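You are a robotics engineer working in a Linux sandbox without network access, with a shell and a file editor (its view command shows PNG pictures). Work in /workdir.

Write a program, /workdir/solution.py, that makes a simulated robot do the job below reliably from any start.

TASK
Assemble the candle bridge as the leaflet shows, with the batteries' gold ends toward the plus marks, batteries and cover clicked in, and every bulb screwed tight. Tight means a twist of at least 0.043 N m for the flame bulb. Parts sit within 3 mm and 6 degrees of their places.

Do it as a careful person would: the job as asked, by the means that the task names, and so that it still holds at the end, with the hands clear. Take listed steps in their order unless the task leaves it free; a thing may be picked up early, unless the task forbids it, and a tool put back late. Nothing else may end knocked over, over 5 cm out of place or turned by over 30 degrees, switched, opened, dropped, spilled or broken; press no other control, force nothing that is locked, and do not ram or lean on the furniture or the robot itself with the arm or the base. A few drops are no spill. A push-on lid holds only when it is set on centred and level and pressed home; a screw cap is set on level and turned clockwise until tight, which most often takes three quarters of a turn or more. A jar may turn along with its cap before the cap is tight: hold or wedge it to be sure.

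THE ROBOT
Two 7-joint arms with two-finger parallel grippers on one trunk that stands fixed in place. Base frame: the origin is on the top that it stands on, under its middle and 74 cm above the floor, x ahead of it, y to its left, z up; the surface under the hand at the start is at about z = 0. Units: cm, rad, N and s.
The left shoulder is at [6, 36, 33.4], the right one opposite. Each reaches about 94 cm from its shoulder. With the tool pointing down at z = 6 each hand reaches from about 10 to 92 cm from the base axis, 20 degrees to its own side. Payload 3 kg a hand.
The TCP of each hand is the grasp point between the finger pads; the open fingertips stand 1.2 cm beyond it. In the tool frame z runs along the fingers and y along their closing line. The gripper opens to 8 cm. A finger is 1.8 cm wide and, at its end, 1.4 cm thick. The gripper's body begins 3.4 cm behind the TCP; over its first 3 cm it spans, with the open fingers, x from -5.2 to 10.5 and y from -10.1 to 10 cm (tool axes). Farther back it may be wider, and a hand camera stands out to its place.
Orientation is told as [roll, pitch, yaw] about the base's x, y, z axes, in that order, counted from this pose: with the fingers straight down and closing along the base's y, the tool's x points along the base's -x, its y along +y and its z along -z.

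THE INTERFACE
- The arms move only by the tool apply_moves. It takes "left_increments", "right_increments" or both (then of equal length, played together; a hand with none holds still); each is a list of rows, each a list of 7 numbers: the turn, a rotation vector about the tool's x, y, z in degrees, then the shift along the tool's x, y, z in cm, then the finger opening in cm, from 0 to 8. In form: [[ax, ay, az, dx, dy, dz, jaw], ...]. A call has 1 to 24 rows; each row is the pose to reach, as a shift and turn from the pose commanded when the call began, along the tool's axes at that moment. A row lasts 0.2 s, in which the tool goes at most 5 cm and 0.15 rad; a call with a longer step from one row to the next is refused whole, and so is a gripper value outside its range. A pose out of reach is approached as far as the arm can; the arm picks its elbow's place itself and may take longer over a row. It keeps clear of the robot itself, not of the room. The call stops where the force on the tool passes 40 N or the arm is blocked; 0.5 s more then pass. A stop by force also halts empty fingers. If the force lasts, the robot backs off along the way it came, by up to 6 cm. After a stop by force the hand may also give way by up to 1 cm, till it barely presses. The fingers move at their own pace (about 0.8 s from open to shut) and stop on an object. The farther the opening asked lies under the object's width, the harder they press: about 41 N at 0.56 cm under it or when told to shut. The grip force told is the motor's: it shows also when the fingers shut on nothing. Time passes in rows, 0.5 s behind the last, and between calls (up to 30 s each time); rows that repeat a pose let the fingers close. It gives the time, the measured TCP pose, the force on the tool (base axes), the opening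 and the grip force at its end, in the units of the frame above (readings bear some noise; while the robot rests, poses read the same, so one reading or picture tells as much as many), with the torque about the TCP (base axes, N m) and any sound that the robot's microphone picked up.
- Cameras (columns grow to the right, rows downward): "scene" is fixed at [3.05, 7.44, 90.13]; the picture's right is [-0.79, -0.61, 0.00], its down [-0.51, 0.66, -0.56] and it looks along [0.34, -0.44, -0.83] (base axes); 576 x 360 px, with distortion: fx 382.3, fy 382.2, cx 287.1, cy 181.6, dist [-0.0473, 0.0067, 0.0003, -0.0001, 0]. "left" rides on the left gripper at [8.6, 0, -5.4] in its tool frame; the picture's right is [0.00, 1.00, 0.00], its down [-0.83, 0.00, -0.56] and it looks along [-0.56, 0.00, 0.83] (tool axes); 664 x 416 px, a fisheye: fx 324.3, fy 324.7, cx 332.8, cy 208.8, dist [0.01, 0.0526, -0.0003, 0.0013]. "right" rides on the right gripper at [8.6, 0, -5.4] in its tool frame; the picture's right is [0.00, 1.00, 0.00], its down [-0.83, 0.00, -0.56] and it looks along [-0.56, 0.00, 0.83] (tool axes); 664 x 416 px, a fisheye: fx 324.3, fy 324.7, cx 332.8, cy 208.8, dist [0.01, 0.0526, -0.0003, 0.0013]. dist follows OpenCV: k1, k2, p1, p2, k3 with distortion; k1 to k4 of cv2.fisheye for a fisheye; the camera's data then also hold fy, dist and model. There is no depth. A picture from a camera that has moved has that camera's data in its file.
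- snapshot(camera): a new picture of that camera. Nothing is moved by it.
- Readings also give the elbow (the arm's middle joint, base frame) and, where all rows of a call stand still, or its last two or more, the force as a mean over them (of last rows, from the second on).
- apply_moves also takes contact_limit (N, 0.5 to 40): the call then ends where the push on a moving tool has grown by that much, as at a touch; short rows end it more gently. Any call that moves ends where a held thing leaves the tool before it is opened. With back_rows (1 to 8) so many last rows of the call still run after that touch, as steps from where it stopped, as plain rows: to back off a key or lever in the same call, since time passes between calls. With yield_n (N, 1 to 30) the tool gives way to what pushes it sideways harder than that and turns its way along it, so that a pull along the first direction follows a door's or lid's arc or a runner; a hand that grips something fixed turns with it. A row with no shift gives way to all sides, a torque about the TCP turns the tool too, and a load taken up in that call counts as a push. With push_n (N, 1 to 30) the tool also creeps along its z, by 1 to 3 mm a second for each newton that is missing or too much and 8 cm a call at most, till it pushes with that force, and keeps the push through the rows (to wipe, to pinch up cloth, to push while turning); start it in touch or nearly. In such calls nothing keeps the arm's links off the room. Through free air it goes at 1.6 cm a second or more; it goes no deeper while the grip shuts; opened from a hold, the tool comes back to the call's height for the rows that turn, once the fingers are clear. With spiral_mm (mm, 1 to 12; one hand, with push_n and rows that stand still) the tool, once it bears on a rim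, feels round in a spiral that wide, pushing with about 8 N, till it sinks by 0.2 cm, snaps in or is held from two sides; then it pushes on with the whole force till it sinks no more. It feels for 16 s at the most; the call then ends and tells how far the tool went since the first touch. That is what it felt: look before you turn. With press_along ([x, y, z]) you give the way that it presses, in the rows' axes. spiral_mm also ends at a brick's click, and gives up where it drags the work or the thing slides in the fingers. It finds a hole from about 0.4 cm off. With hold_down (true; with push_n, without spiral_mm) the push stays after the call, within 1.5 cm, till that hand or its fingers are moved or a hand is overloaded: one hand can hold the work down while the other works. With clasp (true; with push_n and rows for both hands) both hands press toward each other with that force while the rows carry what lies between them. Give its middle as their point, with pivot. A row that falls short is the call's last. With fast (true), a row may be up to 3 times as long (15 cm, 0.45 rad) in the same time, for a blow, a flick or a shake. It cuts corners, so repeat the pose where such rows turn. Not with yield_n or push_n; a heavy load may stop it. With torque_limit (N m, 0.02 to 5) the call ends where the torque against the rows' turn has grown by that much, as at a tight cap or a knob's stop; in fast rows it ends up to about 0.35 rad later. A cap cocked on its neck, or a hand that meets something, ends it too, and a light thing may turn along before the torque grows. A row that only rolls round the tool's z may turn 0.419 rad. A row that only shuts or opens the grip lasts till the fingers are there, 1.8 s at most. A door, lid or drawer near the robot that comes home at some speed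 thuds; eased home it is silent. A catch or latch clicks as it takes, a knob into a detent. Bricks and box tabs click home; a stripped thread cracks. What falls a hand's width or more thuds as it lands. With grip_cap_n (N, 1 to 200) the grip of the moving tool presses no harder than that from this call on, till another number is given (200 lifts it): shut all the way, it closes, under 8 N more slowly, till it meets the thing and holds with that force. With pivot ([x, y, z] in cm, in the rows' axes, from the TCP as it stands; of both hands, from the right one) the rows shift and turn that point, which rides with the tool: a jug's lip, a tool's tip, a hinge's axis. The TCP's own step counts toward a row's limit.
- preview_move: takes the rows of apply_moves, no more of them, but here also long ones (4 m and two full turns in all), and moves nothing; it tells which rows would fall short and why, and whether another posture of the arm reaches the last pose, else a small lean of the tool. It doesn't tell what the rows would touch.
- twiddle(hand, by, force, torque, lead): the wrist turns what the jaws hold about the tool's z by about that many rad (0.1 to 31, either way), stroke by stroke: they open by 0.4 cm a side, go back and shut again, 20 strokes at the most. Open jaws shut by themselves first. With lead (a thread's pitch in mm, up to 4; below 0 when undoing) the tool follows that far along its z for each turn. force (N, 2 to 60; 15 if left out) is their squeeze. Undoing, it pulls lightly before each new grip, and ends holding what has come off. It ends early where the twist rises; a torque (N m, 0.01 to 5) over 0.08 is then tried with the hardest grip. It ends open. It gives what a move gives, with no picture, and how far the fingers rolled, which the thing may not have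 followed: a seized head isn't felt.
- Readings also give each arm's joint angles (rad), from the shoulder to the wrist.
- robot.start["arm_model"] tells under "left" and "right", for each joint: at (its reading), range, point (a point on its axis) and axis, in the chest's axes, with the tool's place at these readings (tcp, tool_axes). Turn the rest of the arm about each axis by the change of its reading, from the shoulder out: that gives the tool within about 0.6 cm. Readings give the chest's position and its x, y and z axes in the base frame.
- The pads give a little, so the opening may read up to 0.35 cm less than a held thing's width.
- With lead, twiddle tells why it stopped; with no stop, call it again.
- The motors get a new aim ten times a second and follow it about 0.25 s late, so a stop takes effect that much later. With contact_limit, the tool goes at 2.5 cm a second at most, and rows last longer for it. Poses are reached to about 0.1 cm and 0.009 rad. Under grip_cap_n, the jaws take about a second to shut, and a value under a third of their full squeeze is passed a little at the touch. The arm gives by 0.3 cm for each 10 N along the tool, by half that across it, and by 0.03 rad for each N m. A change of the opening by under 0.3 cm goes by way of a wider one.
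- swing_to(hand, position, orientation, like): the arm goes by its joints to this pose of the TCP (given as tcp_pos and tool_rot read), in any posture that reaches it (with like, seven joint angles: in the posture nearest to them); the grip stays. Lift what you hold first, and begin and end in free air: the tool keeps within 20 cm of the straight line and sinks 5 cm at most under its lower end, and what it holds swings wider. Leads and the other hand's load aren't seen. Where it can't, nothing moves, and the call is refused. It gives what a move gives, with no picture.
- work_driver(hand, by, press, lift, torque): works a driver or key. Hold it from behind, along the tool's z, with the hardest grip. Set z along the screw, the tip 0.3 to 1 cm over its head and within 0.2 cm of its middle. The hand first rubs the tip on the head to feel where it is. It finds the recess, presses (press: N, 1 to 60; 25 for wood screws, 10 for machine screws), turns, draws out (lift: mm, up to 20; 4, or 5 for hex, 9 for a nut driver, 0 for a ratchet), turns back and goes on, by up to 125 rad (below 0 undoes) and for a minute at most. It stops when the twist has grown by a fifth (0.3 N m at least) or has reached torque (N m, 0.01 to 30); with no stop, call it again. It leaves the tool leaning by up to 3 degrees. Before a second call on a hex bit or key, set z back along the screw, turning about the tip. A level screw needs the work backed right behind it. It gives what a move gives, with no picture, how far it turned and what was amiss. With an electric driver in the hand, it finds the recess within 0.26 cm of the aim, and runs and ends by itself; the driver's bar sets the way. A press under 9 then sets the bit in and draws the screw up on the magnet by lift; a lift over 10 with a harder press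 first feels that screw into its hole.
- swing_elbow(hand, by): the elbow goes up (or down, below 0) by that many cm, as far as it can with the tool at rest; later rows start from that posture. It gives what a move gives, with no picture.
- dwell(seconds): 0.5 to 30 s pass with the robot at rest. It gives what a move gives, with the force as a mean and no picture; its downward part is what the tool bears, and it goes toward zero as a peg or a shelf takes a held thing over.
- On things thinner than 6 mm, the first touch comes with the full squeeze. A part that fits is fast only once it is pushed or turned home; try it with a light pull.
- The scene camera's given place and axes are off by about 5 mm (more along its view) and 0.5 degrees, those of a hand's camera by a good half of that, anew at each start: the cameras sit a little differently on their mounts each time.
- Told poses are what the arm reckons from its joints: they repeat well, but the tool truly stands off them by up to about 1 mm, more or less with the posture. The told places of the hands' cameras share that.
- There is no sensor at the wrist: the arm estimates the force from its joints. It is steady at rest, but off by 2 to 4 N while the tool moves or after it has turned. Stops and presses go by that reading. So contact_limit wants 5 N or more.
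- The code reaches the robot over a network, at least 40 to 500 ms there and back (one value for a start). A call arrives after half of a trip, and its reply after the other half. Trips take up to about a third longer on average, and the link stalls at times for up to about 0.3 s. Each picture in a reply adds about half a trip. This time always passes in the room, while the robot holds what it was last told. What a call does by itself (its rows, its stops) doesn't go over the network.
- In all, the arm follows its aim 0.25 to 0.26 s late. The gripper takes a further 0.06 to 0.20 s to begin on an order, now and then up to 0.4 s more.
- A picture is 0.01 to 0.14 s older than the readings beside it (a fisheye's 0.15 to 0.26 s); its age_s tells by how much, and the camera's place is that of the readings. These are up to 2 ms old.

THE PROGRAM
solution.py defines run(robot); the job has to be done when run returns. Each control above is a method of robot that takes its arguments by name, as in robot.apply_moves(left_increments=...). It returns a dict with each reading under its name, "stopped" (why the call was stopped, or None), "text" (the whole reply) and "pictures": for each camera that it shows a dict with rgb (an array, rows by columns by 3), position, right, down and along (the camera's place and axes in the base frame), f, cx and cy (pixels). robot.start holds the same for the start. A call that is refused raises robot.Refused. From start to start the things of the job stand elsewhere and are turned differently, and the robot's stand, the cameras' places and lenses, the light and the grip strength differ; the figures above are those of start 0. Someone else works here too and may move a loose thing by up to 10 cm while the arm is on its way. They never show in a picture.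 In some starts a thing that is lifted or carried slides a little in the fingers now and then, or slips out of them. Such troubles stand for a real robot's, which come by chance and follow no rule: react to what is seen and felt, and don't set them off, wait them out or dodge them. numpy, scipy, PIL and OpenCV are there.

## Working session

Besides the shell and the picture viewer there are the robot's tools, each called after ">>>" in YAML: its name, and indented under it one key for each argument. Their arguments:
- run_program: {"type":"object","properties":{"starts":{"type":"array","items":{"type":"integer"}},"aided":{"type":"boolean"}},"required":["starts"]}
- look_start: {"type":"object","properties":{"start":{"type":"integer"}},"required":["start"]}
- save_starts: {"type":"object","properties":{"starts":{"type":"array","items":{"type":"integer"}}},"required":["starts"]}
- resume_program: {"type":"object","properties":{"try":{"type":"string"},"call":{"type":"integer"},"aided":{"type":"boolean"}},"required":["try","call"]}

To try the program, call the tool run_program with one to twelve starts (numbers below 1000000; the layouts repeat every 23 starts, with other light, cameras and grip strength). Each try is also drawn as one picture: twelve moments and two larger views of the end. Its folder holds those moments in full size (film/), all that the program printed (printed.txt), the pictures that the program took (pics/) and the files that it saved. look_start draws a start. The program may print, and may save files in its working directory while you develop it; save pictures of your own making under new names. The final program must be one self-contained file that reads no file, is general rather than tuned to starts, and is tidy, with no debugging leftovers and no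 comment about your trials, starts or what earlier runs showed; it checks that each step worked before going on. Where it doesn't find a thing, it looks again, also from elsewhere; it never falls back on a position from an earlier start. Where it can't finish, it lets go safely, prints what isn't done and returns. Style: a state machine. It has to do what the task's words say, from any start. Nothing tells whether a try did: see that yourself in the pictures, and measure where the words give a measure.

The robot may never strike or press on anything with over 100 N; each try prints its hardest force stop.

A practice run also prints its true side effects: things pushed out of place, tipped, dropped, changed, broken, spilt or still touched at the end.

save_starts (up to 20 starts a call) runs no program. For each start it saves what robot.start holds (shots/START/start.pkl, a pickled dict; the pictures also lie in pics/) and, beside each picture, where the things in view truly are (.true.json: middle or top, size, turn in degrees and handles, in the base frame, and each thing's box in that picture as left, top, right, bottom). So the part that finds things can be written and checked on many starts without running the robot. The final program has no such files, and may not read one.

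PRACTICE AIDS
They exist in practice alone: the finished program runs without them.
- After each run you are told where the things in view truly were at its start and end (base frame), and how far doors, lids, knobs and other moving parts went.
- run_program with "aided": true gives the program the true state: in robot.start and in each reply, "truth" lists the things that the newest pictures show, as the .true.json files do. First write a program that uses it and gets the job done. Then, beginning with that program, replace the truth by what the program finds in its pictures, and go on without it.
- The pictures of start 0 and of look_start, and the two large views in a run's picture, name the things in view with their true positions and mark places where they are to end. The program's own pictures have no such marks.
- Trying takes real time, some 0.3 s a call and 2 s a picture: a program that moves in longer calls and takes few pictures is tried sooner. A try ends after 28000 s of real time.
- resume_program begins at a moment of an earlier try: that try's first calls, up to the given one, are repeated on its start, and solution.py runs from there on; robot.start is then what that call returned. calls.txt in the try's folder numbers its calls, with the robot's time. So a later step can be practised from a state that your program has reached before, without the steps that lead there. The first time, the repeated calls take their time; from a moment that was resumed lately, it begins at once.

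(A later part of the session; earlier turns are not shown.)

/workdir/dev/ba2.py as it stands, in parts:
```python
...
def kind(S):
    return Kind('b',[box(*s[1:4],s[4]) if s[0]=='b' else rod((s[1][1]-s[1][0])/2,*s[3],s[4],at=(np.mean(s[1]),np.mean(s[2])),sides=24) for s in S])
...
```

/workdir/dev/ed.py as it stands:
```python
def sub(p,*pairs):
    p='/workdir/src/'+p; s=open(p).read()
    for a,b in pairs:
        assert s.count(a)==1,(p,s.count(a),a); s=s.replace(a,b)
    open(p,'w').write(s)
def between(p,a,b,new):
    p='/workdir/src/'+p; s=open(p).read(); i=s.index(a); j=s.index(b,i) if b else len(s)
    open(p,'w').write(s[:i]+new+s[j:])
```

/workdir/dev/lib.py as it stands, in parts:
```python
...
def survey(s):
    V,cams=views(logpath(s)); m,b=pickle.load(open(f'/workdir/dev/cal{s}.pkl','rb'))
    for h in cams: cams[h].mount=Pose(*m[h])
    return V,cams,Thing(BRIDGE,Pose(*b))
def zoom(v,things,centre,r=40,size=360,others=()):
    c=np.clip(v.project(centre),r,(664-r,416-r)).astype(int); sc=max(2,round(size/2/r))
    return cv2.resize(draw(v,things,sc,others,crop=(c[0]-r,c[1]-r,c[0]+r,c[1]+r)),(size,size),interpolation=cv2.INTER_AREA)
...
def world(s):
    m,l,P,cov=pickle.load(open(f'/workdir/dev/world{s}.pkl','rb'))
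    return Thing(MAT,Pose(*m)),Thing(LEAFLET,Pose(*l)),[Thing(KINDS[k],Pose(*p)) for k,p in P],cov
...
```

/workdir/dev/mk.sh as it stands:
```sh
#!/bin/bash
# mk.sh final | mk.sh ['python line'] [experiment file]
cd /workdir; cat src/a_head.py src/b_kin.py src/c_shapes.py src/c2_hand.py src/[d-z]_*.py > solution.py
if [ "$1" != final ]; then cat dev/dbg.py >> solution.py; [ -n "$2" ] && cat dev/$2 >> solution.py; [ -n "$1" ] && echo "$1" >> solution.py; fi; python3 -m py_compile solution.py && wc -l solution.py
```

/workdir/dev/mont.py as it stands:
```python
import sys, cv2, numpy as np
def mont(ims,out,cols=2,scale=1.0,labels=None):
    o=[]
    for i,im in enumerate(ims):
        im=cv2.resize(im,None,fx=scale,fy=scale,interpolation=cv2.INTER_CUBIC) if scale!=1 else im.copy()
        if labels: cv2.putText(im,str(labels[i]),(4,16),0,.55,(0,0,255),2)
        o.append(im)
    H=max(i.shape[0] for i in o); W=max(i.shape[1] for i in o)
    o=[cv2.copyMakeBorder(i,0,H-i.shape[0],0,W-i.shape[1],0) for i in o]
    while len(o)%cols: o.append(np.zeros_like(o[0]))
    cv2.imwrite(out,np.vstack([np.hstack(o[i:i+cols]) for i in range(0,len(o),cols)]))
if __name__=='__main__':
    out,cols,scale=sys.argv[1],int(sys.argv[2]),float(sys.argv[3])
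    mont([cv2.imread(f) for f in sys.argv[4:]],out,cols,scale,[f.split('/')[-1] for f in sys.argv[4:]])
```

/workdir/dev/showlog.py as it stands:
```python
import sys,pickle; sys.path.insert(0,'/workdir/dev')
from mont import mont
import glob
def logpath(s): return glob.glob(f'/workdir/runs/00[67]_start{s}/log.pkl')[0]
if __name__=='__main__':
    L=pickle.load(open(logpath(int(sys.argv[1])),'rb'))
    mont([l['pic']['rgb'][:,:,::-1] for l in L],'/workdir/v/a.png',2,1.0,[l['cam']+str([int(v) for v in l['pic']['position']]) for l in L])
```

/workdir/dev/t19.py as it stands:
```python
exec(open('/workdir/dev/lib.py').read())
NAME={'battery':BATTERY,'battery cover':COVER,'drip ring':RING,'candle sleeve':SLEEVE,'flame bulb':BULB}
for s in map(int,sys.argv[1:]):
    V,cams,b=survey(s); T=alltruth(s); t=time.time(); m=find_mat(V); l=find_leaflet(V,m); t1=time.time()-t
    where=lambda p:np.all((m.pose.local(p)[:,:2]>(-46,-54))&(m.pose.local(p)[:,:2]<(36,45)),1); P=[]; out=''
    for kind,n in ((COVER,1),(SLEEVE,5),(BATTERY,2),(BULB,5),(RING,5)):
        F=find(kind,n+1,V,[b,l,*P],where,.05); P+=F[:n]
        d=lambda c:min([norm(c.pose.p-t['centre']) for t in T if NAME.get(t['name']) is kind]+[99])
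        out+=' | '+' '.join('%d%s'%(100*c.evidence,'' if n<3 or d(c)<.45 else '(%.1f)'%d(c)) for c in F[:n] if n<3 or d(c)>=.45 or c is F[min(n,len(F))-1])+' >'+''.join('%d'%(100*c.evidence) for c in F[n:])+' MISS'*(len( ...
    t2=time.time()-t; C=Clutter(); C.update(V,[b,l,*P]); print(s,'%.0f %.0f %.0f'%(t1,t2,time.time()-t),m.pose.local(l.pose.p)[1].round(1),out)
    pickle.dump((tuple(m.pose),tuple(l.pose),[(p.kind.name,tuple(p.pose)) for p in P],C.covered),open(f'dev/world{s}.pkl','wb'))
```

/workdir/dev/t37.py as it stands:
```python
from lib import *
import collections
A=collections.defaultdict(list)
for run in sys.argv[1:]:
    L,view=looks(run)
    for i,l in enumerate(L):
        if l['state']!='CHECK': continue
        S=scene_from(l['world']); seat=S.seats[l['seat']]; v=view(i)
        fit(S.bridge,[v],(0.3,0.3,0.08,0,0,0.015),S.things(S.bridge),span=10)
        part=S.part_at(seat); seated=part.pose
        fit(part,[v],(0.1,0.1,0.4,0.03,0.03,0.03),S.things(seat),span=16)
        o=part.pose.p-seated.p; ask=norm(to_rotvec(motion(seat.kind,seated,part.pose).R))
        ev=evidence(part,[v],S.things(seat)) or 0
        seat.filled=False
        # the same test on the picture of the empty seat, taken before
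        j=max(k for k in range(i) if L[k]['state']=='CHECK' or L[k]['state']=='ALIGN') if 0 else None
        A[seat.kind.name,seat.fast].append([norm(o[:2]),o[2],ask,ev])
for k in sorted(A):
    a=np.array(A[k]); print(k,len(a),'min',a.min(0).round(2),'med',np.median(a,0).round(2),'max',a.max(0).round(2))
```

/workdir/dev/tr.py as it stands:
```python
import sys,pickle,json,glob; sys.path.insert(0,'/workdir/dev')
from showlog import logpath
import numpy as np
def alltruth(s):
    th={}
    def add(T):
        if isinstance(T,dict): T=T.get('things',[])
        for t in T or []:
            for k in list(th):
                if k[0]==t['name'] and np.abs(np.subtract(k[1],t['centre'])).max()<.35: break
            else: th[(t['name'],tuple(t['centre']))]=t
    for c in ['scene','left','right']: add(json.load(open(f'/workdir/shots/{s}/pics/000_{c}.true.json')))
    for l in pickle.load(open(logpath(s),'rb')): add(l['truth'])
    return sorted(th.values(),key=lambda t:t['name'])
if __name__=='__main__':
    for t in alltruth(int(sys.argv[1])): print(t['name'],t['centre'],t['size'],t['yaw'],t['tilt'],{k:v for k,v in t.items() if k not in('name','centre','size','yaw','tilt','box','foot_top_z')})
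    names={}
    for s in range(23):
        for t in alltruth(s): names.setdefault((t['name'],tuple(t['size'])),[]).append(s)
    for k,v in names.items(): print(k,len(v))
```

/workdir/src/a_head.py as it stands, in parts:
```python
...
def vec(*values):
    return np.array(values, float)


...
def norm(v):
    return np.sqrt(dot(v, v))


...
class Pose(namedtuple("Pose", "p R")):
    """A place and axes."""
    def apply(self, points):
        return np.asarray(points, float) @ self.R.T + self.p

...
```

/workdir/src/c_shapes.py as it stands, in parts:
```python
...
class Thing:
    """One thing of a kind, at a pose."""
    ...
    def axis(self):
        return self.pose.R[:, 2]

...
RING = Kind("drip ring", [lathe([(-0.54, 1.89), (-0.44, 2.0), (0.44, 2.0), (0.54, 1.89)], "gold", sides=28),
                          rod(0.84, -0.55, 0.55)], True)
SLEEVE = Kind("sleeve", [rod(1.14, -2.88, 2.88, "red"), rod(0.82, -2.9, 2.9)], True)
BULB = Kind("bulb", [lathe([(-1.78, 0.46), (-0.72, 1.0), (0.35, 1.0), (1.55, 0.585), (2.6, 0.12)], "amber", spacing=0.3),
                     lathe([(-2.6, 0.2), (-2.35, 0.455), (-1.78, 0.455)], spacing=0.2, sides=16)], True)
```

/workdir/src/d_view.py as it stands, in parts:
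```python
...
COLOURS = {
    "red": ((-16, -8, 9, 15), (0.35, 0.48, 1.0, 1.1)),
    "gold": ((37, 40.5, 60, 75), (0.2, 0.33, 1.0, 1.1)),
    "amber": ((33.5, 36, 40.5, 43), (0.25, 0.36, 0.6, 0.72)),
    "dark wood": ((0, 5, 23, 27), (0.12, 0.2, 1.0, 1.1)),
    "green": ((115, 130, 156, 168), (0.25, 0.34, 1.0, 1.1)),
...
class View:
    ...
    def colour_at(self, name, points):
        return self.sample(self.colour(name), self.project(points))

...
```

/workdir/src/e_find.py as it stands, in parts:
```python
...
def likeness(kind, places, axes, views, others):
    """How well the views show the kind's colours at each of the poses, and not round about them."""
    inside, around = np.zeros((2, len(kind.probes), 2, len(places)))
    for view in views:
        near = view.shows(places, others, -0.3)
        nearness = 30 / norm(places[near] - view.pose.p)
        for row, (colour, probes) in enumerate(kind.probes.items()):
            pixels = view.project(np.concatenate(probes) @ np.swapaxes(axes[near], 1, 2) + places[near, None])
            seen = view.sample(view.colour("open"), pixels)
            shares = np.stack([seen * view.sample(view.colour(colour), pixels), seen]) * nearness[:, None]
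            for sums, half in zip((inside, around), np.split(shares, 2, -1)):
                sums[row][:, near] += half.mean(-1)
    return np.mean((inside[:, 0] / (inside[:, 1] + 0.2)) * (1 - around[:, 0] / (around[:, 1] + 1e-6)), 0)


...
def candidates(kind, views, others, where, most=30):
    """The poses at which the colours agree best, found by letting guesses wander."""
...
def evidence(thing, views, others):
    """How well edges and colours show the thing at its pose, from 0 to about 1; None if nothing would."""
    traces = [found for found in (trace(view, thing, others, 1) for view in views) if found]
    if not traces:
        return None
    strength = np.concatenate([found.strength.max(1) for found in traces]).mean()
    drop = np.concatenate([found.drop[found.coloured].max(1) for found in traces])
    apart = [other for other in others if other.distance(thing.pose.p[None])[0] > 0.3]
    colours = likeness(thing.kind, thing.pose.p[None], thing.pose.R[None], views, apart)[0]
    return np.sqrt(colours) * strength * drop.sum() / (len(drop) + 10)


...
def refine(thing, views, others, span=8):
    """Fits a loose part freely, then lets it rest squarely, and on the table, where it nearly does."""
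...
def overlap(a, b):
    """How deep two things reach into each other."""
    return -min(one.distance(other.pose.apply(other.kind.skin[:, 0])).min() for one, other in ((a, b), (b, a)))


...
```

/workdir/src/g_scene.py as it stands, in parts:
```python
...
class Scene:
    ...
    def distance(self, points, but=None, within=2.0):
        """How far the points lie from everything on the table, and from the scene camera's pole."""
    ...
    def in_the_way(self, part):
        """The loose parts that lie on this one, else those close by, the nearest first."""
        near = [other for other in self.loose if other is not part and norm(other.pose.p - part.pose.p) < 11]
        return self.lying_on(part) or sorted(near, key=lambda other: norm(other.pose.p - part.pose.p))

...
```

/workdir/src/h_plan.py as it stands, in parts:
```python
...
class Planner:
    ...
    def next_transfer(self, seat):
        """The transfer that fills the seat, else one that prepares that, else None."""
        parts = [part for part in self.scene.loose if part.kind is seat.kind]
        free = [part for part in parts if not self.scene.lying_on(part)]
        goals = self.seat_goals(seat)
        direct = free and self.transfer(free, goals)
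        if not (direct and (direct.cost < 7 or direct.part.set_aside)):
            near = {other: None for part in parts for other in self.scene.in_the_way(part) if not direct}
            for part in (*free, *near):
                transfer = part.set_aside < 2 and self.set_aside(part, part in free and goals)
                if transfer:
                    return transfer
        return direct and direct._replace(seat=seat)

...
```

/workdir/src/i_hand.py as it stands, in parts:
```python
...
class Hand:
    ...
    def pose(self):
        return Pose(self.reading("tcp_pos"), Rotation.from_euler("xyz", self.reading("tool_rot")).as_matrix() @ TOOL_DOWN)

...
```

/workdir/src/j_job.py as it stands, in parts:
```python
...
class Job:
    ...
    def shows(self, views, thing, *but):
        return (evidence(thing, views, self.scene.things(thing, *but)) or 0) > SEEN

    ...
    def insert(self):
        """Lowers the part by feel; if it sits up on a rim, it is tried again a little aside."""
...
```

```bash
cd /workdir; export OMP_NUM_THREADS=1 OPENBLAS_NUM_THREADS=1; (python3 dev/t19.py 0 1 2 3 4 5 6 7 8 9 10 11 > /tmp/o1 2>&1 &  python3 dev/t19.py 12 13 14 15 16 17 18 19 20 21 22 > /tmp/o2 2>&1; wait); cat /tmp/o1 /tmp/o2 | cut -d' ' -f1,6- ; dev/mk.sh
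```

```text
0  | 38 > | 59 >21 | 58 44 >9 | 49 >22 | 65 >
1  | 31 > | 42 >20 | 57 46 >8 | 57 >9 | 69 >
2  | 38 > | 50(0.5) >28 | 55 54 >9 | 49 >17 | 68 >
3  | 43 > | 55 >22 | 60 55 >11 | 52 >18 | 60 >
4  | 51 > | 48 >34 | 58 50 >7 | 53 >22 | 60 >
5  | 50 > | 76 >25 | 64 59 >7 | 21 >7 | 60 >
6  | 38 > | 62 >32 | 55 53 >10 | 51 >19 | 52 >5
7  | 46 > | 50 >25 | 65 58 >7 | 53 >13 | 66 >
8  | 40 > | 48 >31 | 57 36 >7 | 44 >30 | 42 >
9  | 43 > | 65 >35 | 49 46 >10 | 54 >12 | 60 >18
10  | 35 > | 54 >25 | 49 44 >10 | 54 >18 | 62 >
11  | 50 > | 64 >25 | 49 46 >9 | 51(1.0) > | 45 >
12  | 34 > | 71 >26 | 63 58 >8 | 52 >25 | 64 >
13  | 41 > | 66 >27 | 62 58 >8 | 58 >20 | 38 >
14  | 48 >5 | 67 >33 | 57 50 >7 | 53 >19 | 55 >
15  | 38 > | 72 >31 | 60 53 >8 | 46 >13 | 65(0.6) 53 >
16  | 62 > | 62 >33 | 57 46 >9 | 55 >22 | 29 >
17  | 41 > | 55 >32 | 57 43 >10 | 54 >19 | 45 > MISS
18  | 38 > | 60 >21 | 68 54 >11 | 50 >15 | 57 >
19  | 31 > | 53 >33 | 59 56 >10 | 60 > | 68 >
20  | 39 > | 35 >24 | 55 51 >7 | 46 > | 55 >
21  | 38 > | 62 >28 | 53 45 >10 | 47 >14 | 54 >
22  | 42 > | 57 >28 | 53 49 >7 | 50 > | 69 >
1982 solution.py
```

```bash
cd /workdir; export OMP_NUM_THREADS=1 OPENBLAS_NUM_THREADS=1; cat > dev/t40.py <<'EOF'
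exec(open('/workdir/dev/lib.py').read())
ims=[]
for s in (17,16,4,18):
    V,cams,b=survey(s); T=alltruth(s); m,l,P,cov=world(s); O=[b,l,*[p for p in P if p.kind is not RING]]
    R={tuple(t['centre']):t for t in T if t['name']=='drip ring'}; SL={tuple(t['centre']):t for t in T if t['name']=='candle sleeve'}
    c=min(R,key=lambda c:min(norm((vec(*c)-x)[:2]) for x in SL)); x=min(SL,key=lambda x:norm(vec(*c)-x)); sl=min((p for p in P if p.kind is SLEEVE),key=lambda p:norm(p.pose.p-x))
    t=Thing(RING,Pose(vec(*c),np.eye(3))); e0=evidence(t,V,O); refine(t,V,O,5)
    print(s,c,R[c]['tilt'],x,SL[x]['tilt'],'sleeve found',sl.pose.p.round(1),sl.axis.round(2),'ring ev',e0,evidence(t,V,O),t.pose.p.round(2),'overlap',overlap(t,sl))
    print('  cands',sorted(round(float(norm(k.pose.p-c)),1) for k in candidates(RING,V,O,lambda p:np.ones(len(p),bool),23))[:3])
    vs=sorted((v for v in V if v.shows(t.pose.p[None])[0]),key=lambda v:norm(v.pose.p-t.pose.p))[:3]; ims+=[zoom(v,[t,sl],t.pose.p,40,300,[t,sl]) for v in vs]+[np.zeros((300,300,3),np.uint8)]*(3-len(vs))
cv2.imwrite('/workdir/v/a.png',np.vstack([np.hstack(ims[:6]),np.hstack(ims[6:])]))
EOF
python3 dev/t40.py
```

```text
17 (64.1, 13.8, 0.6) 0 (64.7, 13.9, 4.0) 0 sleeve found [64.8 13.9  3.9] [0. 0. 1.] ring ev 0.12138355189702486 0.11779835116433794 [64.19 13.73  0.55] overlap 0.13847484983884373
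  cands [16.9, 17.5, 18.4]
16 (66.1, -0.8, 0.6) 0 (65.3, 0.2, 4.0) 0 sleeve found [65.3  0.2  4.1] [ 0. -0.  1.] ring ev 0.3089296344152477 0.31034169849937376 [66.07 -0.79  0.55] overlap -0.12671468875074643
  cands [0.2, 31.4, 32.1]
4 (26.5, 34.7, 0.6) 0 (25.6, 35.3, 4.0) 0 sleeve found [25.7 35.3  4.1] [ 0. -0.  1.] ring ev 0.5710971334829269 0.5588144041294262 [26.41 34.74  0.55] overlap -0.1490307388121419
  cands [0.5, 1.8, 2.1]
18 (44.7, -14.9, 0.6) 0 (45.0, -14.2, 4.0) 0 sleeve found [ 44.9 -14.2   4.1] [-0. -0.  1.] ring ev 0.5249383847176702 0.5148640655866018 [ 44.64 -14.89   0.82] overlap 0.4346258953806055
  cands [0.1, 10.8, 12.2]
```

View /workdir/v/a.png

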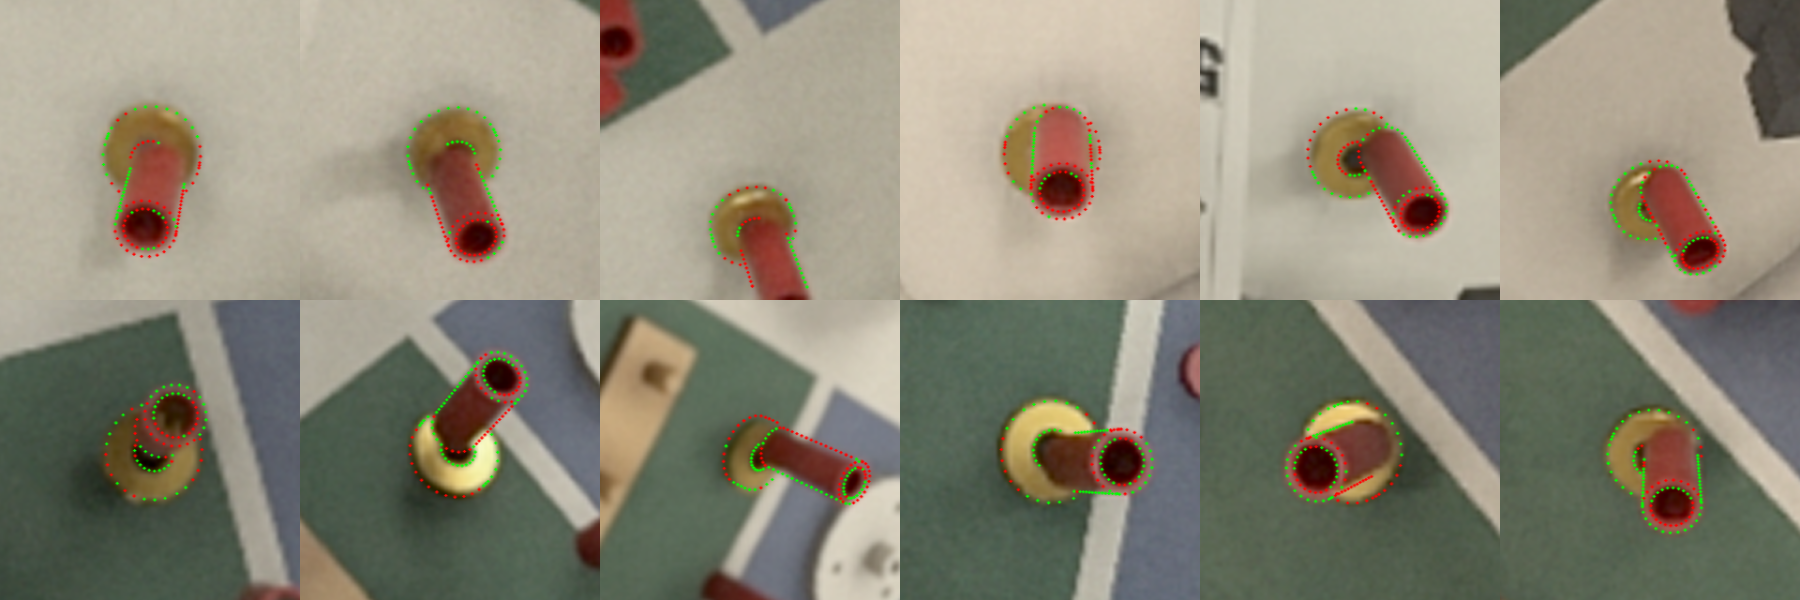

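```bash
cd /workdir; export OMP_NUM_THREADS=1 OPENBLAS_NUM_THREADS=1; python3 - <<'EOF'
import sys; sys.path.insert(0,'dev')
from ed import *
sub('e_find.py',('view.shows(places, others, -0.3)','view.shows(places, others, -1.2)'),
('''    apart = [other for other in others if other.distance(thing.pose.p[None])[0] > 0.3]
''',''),('views, apart)[0]','views, others)[0]'))
EOF
(python3 dev/t19.py 0 1 2 3 4 5 6 7 8 9 10 11 > /tmp/o1 2>&1 &  python3 dev/t19.py 12 13 14 15 16 17 18 19 20 21 22 > /tmp/o2 2>&1; wait); cat /tmp/o1 /tmp/o2 | cut -d' ' -f1,6- ; cd dev; python3 t37.py 026_start9 026_start1 026_start2 026_start20; cd ..; dev/mk.sh
```

```text
0  | 38 > | 59 >21 | 58 44 >9 | 49 >22 | 65 >
1  | 31 > | 42 >20 | 57 46 >8 | 57 >9 | 69 >
2  | 38 > | 50(0.5) >28 | 55 54 >9 | 49 >17 | 68 >
3  | 43 > | 55 >22 | 60 55 >11 | 52 >18 | 61 >
4  | 51 > | 48 >34 | 58 50 >6 | 53 >22 | 60 >
5  | 50 > | 76 >25 | 64 59 >7 | 21 >7 | 60 >
6  | 38 > | 62 >32 | 55 53 >10 | 51 >19 | 52 >6
7  | 46 > | 50 >25 | 65 58 >7 | 53 >13 | 66 >
8  | 40 > | 48 >31 | 57 36 >7 | 44 >30 | 42 >
9  | 43 > | 65 >35 | 49 46 >10 | 54 >12 | 61 >11
10  | 35 > | 54 >25 | 49 44 >10 | 54 >18 | 61 >
11  | 50 > | 64 >25 | 49 46 >9 | 51(1.0) > | 45 >
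12  | 34 > | 71 >26 | 63 58 >8 | 52 >25 | 62 >
13  | 41 > | 66 >27 | 62 58 >8 | 58 >20 | 37 >
14  | 48 >5 | 67 >33 | 57 50 >7 | 53 >18 | 56 >
15  | 38 > | 72 >31 | 60 53 >8 | 46 >13 | 54 >
16  | 62 > | 62 >33 | 57 46 >9 | 55 >20 | 32 >
17  | 41 > | 55 >32 | 57 43 >10 | 54 >19 | 44 > MISS
18  | 38 > | 60 >21 | 68 54 >11 | 46 >18 | 57 >
19  | 31 > | 53 >33 | 59 56 >10 | 60 > | 69 >
20  | 39 > | 35 >24 | 55 51 >7 | 46 > | 55 >
21  | 38 > | 62 >28 | 53 45 >10 | 47 >14 | 54 >
22  | 42 > | 57 >28 | 53 49 >7 | 50 > | 69 >
('battery', False) 8 min [0.06 0.68 0.02 0.4 ] med [0.1  0.75 0.03 0.55] max [0.14 0.81 0.04 0.7 ]
('battery', np.True_) 8 min [ 0.05 -0.2   0.01  0.51] med [ 0.09 -0.11  0.01  0.6 ] max [ 0.12 -0.05  0.03  0.65]
('bulb', False) 7 min [0.03 0.03 0.   0.53] med [0.07 0.65 0.01 0.55] max [0.14 0.83 0.02 0.65]
('bulb', True) 15 min [0.03 0.07 0.   0.2 ] med [0.09 0.16 0.01 0.55] max [0.14 0.29 0.02 0.69]
('cover', False) 6 min [ 0.03 -0.08  0.01  0.49] med [0.07 0.13 0.01 0.71] max [0.12 0.15 0.02 0.91]
('cover', np.True_) 4 min [ 0.01 -0.08  0.    0.59] med [ 0.02 -0.06  0.01  0.63] max [ 0.04 -0.05  0.01  0.67]
('drip ring', False) 19 min [ 0.02 -0.35  0.    0.29] med [ 0.06 -0.06  0.01  0.46] max [0.22 0.09 0.02 0.6 ]
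('sleeve', False) 16 min [ 0.02 -0.34  0.    0.19] med [ 0.09 -0.09  0.01  0.57] max [0.22 0.1  0.02 0.67]
1981 solution.py
```

```bash
cd /workdir; export OMP_NUM_THREADS=1 OPENBLAS_NUM_THREADS=1; python3 - <<'EOF'
exec(open('/workdir/dev/lib.py').read())
s=17; V,cams,b=survey(s); m,l,P,cov=world(s); O=[b,l,*[p for p in P if p.kind is not RING]]
t=Thing(RING,Pose(vec(64.15,13.75,.55),np.eye(3)))
print(evidence(t,V,O),likeness(RING,t.pose.p[None],t.pose.R[None],V,O))
for v in V:
    if v.shows(t.pose.p[None])[0]:
        pts=t.pose.p+[[-1.4,0,.5],[0,1.4,.5],[0,-1.4,.5],[1.4,0,.5]]
        print(v.hand,v.shows(t.pose.p[None],O,-1.2),v.colour_at('gold',pts).round(1),v.colour_at('hsv',pts).round(2).tolist())
print(COLOURS['gold'],[ (h,np.median(c.tints,0).round(2)) for h,c in cams.items()])
for p in P:
    if p.kind in (RING,BULB): print(p.kind.name,[ (v.hand[0],np.median(v.colour_at('hsv',p.pose.apply(p.kind.probes[list(p.kind.probes)[0]][0])),0)[:2].round(2).tolist()) for v in V if v.shows(p.pose.p[None])[0]][:3])
EOF
```

```text
0.1220491741345539 [0.132]
left [ True] [0.  0.  0.6 0. ] [[34.849998474121094, 0.6899999976158142, 0.5899999737739563], [28.81999969482422, 0.7200000286102295, 0.550000011920929], [38.97999954223633, 0.6499999761581421, 0.5799999833106995], [4.679999828338623, 0.6800000071525574, 0.7400000095367432]]
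left [ True] [0.  0.  0.8 0. ] [[33.0, 0.7099999785423279, 0.5400000214576721], [28.049999237060547, 0.7400000095367432, 0.47999998927116394], [39.90999984741211, 0.6800000071525574, 0.49000000953674316], [3.4200000762939453, 0.7699999809265137, 0.6299999952316284]]
right [ True] [0.2 0.  0.  0. ] [[37.63999938964844, 0.6800000071525574, 0.6399999856948853], [26.899999618530273, 0.5699999928474426, 0.6899999976158142], [35.369998931884766, 0.7099999785423279, 0.5600000023841858], [9.119999885559082, 0.5799999833106995, 0.46000000834465027]]
right [ True] [1. 0. 0. 0.] [[40.59000015258789, 0.6399999856948853, 0.7099999785423279], [16.079999923706055, 0.5799999833106995, 0.6200000047683716], [22.75, 0.27000001072883606, 0.6899999976158142], [5.53000020980835, 0.17000000178813934, 0.7200000286102295]]
((37, 40.5, 60, 75), (0.2, 0.33, 1.0, 1.1)) [('left', array([ 0.07,  0.03, -0.1 ])), ('right', array([ 0.08,  0.03, -0.1 ]))]
bulb [('l', [38.5099983215332, 0.46000000834465027]), ('r', [39.65999984741211, 0.46000000834465027]), ('r', [40.15999984741211, 0.46000000834465027])]
bulb [('l', [39.31999969482422, 0.36000001430511475]), ('l', [39.43000030517578, 0.3700000047683716]), ('r', [37.84000015258789, 0.3499999940395355])]
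bulb [('l', [36.86000061035156, 0.44999998807907104]), ('r', [37.81999969482422, 0.4699999988079071]), ('r', [36.65999984741211, 0.4699999988079071])]
bulb [('r', [37.900001525878906, 0.3799999952316284]), ('r', [37.81999969482422, 0.4099999964237213]), ('r', [37.97999954223633, 0.33000001311302185])]
bulb [('l', [38.75, 0.1899999976158142]), ('r', [37.970001220703125, 0.4099999964237213]), ('r', [37.130001068115234, 0.41999998688697815])]
drip ring [('l', [43.2400016784668, 0.6100000143051147]), ('l', [43.529998779296875, 0.5799999833106995]), ('r', [52.150001525878906, 0.4300000071525574])]
drip ring [('l', [49.95000076293945, 0.47999998927116394]), ('l', [42.099998474121094, 0.6100000143051147]), ('r', [45.0099983215332, 0.550000011920929])]
drip ring [('l', [154.77000427246094, 0.10000000149011612]), ('r', [44.470001220703125, 0.5600000023841858]), ('r', [43.209999084472656, 0.5600000023841858])]
drip ring [('l', [78.06999969482422, 0.14000000059604645]), ('l', [45.5, 0.44999998807907104]), ('r', [217.36000061035156, 0.14000000059604645])]
```

```bash
cd /workdir; export OMP_NUM_THREADS=1 OPENBLAS_NUM_THREADS=1; python3 - <<'EOF'
import sys; sys.path.insert(0,'dev')
from ed import *
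sub('h_plan.py',('''            near = {other: None for part in parts for other in self.scene.in_the_way(part) if not direct}
            for part in (*free, *near):
''','''            near = {other: None for part in parts for other in self.scene.in_the_way(part) if not direct}
            hiding = [other for other in self.scene.loose if other.foot > 0.6 and not parts]
            for part in (*free, *near, *hiding):
'''))
EOF
N=8 python3 dev/t22.py 17; dev/mk.sh
```

```text
17 15s 7s [ 7 10  0  2  0  0  1]  |bat r r3.3(9/0) |cov [cov r3.6(30/29 z2.3)] l2.7(0/0 z5.3) |dri r r l l [sle l0.3(15/14)] [bul r1.9(15/14)] NONE
1982 solution.py
```

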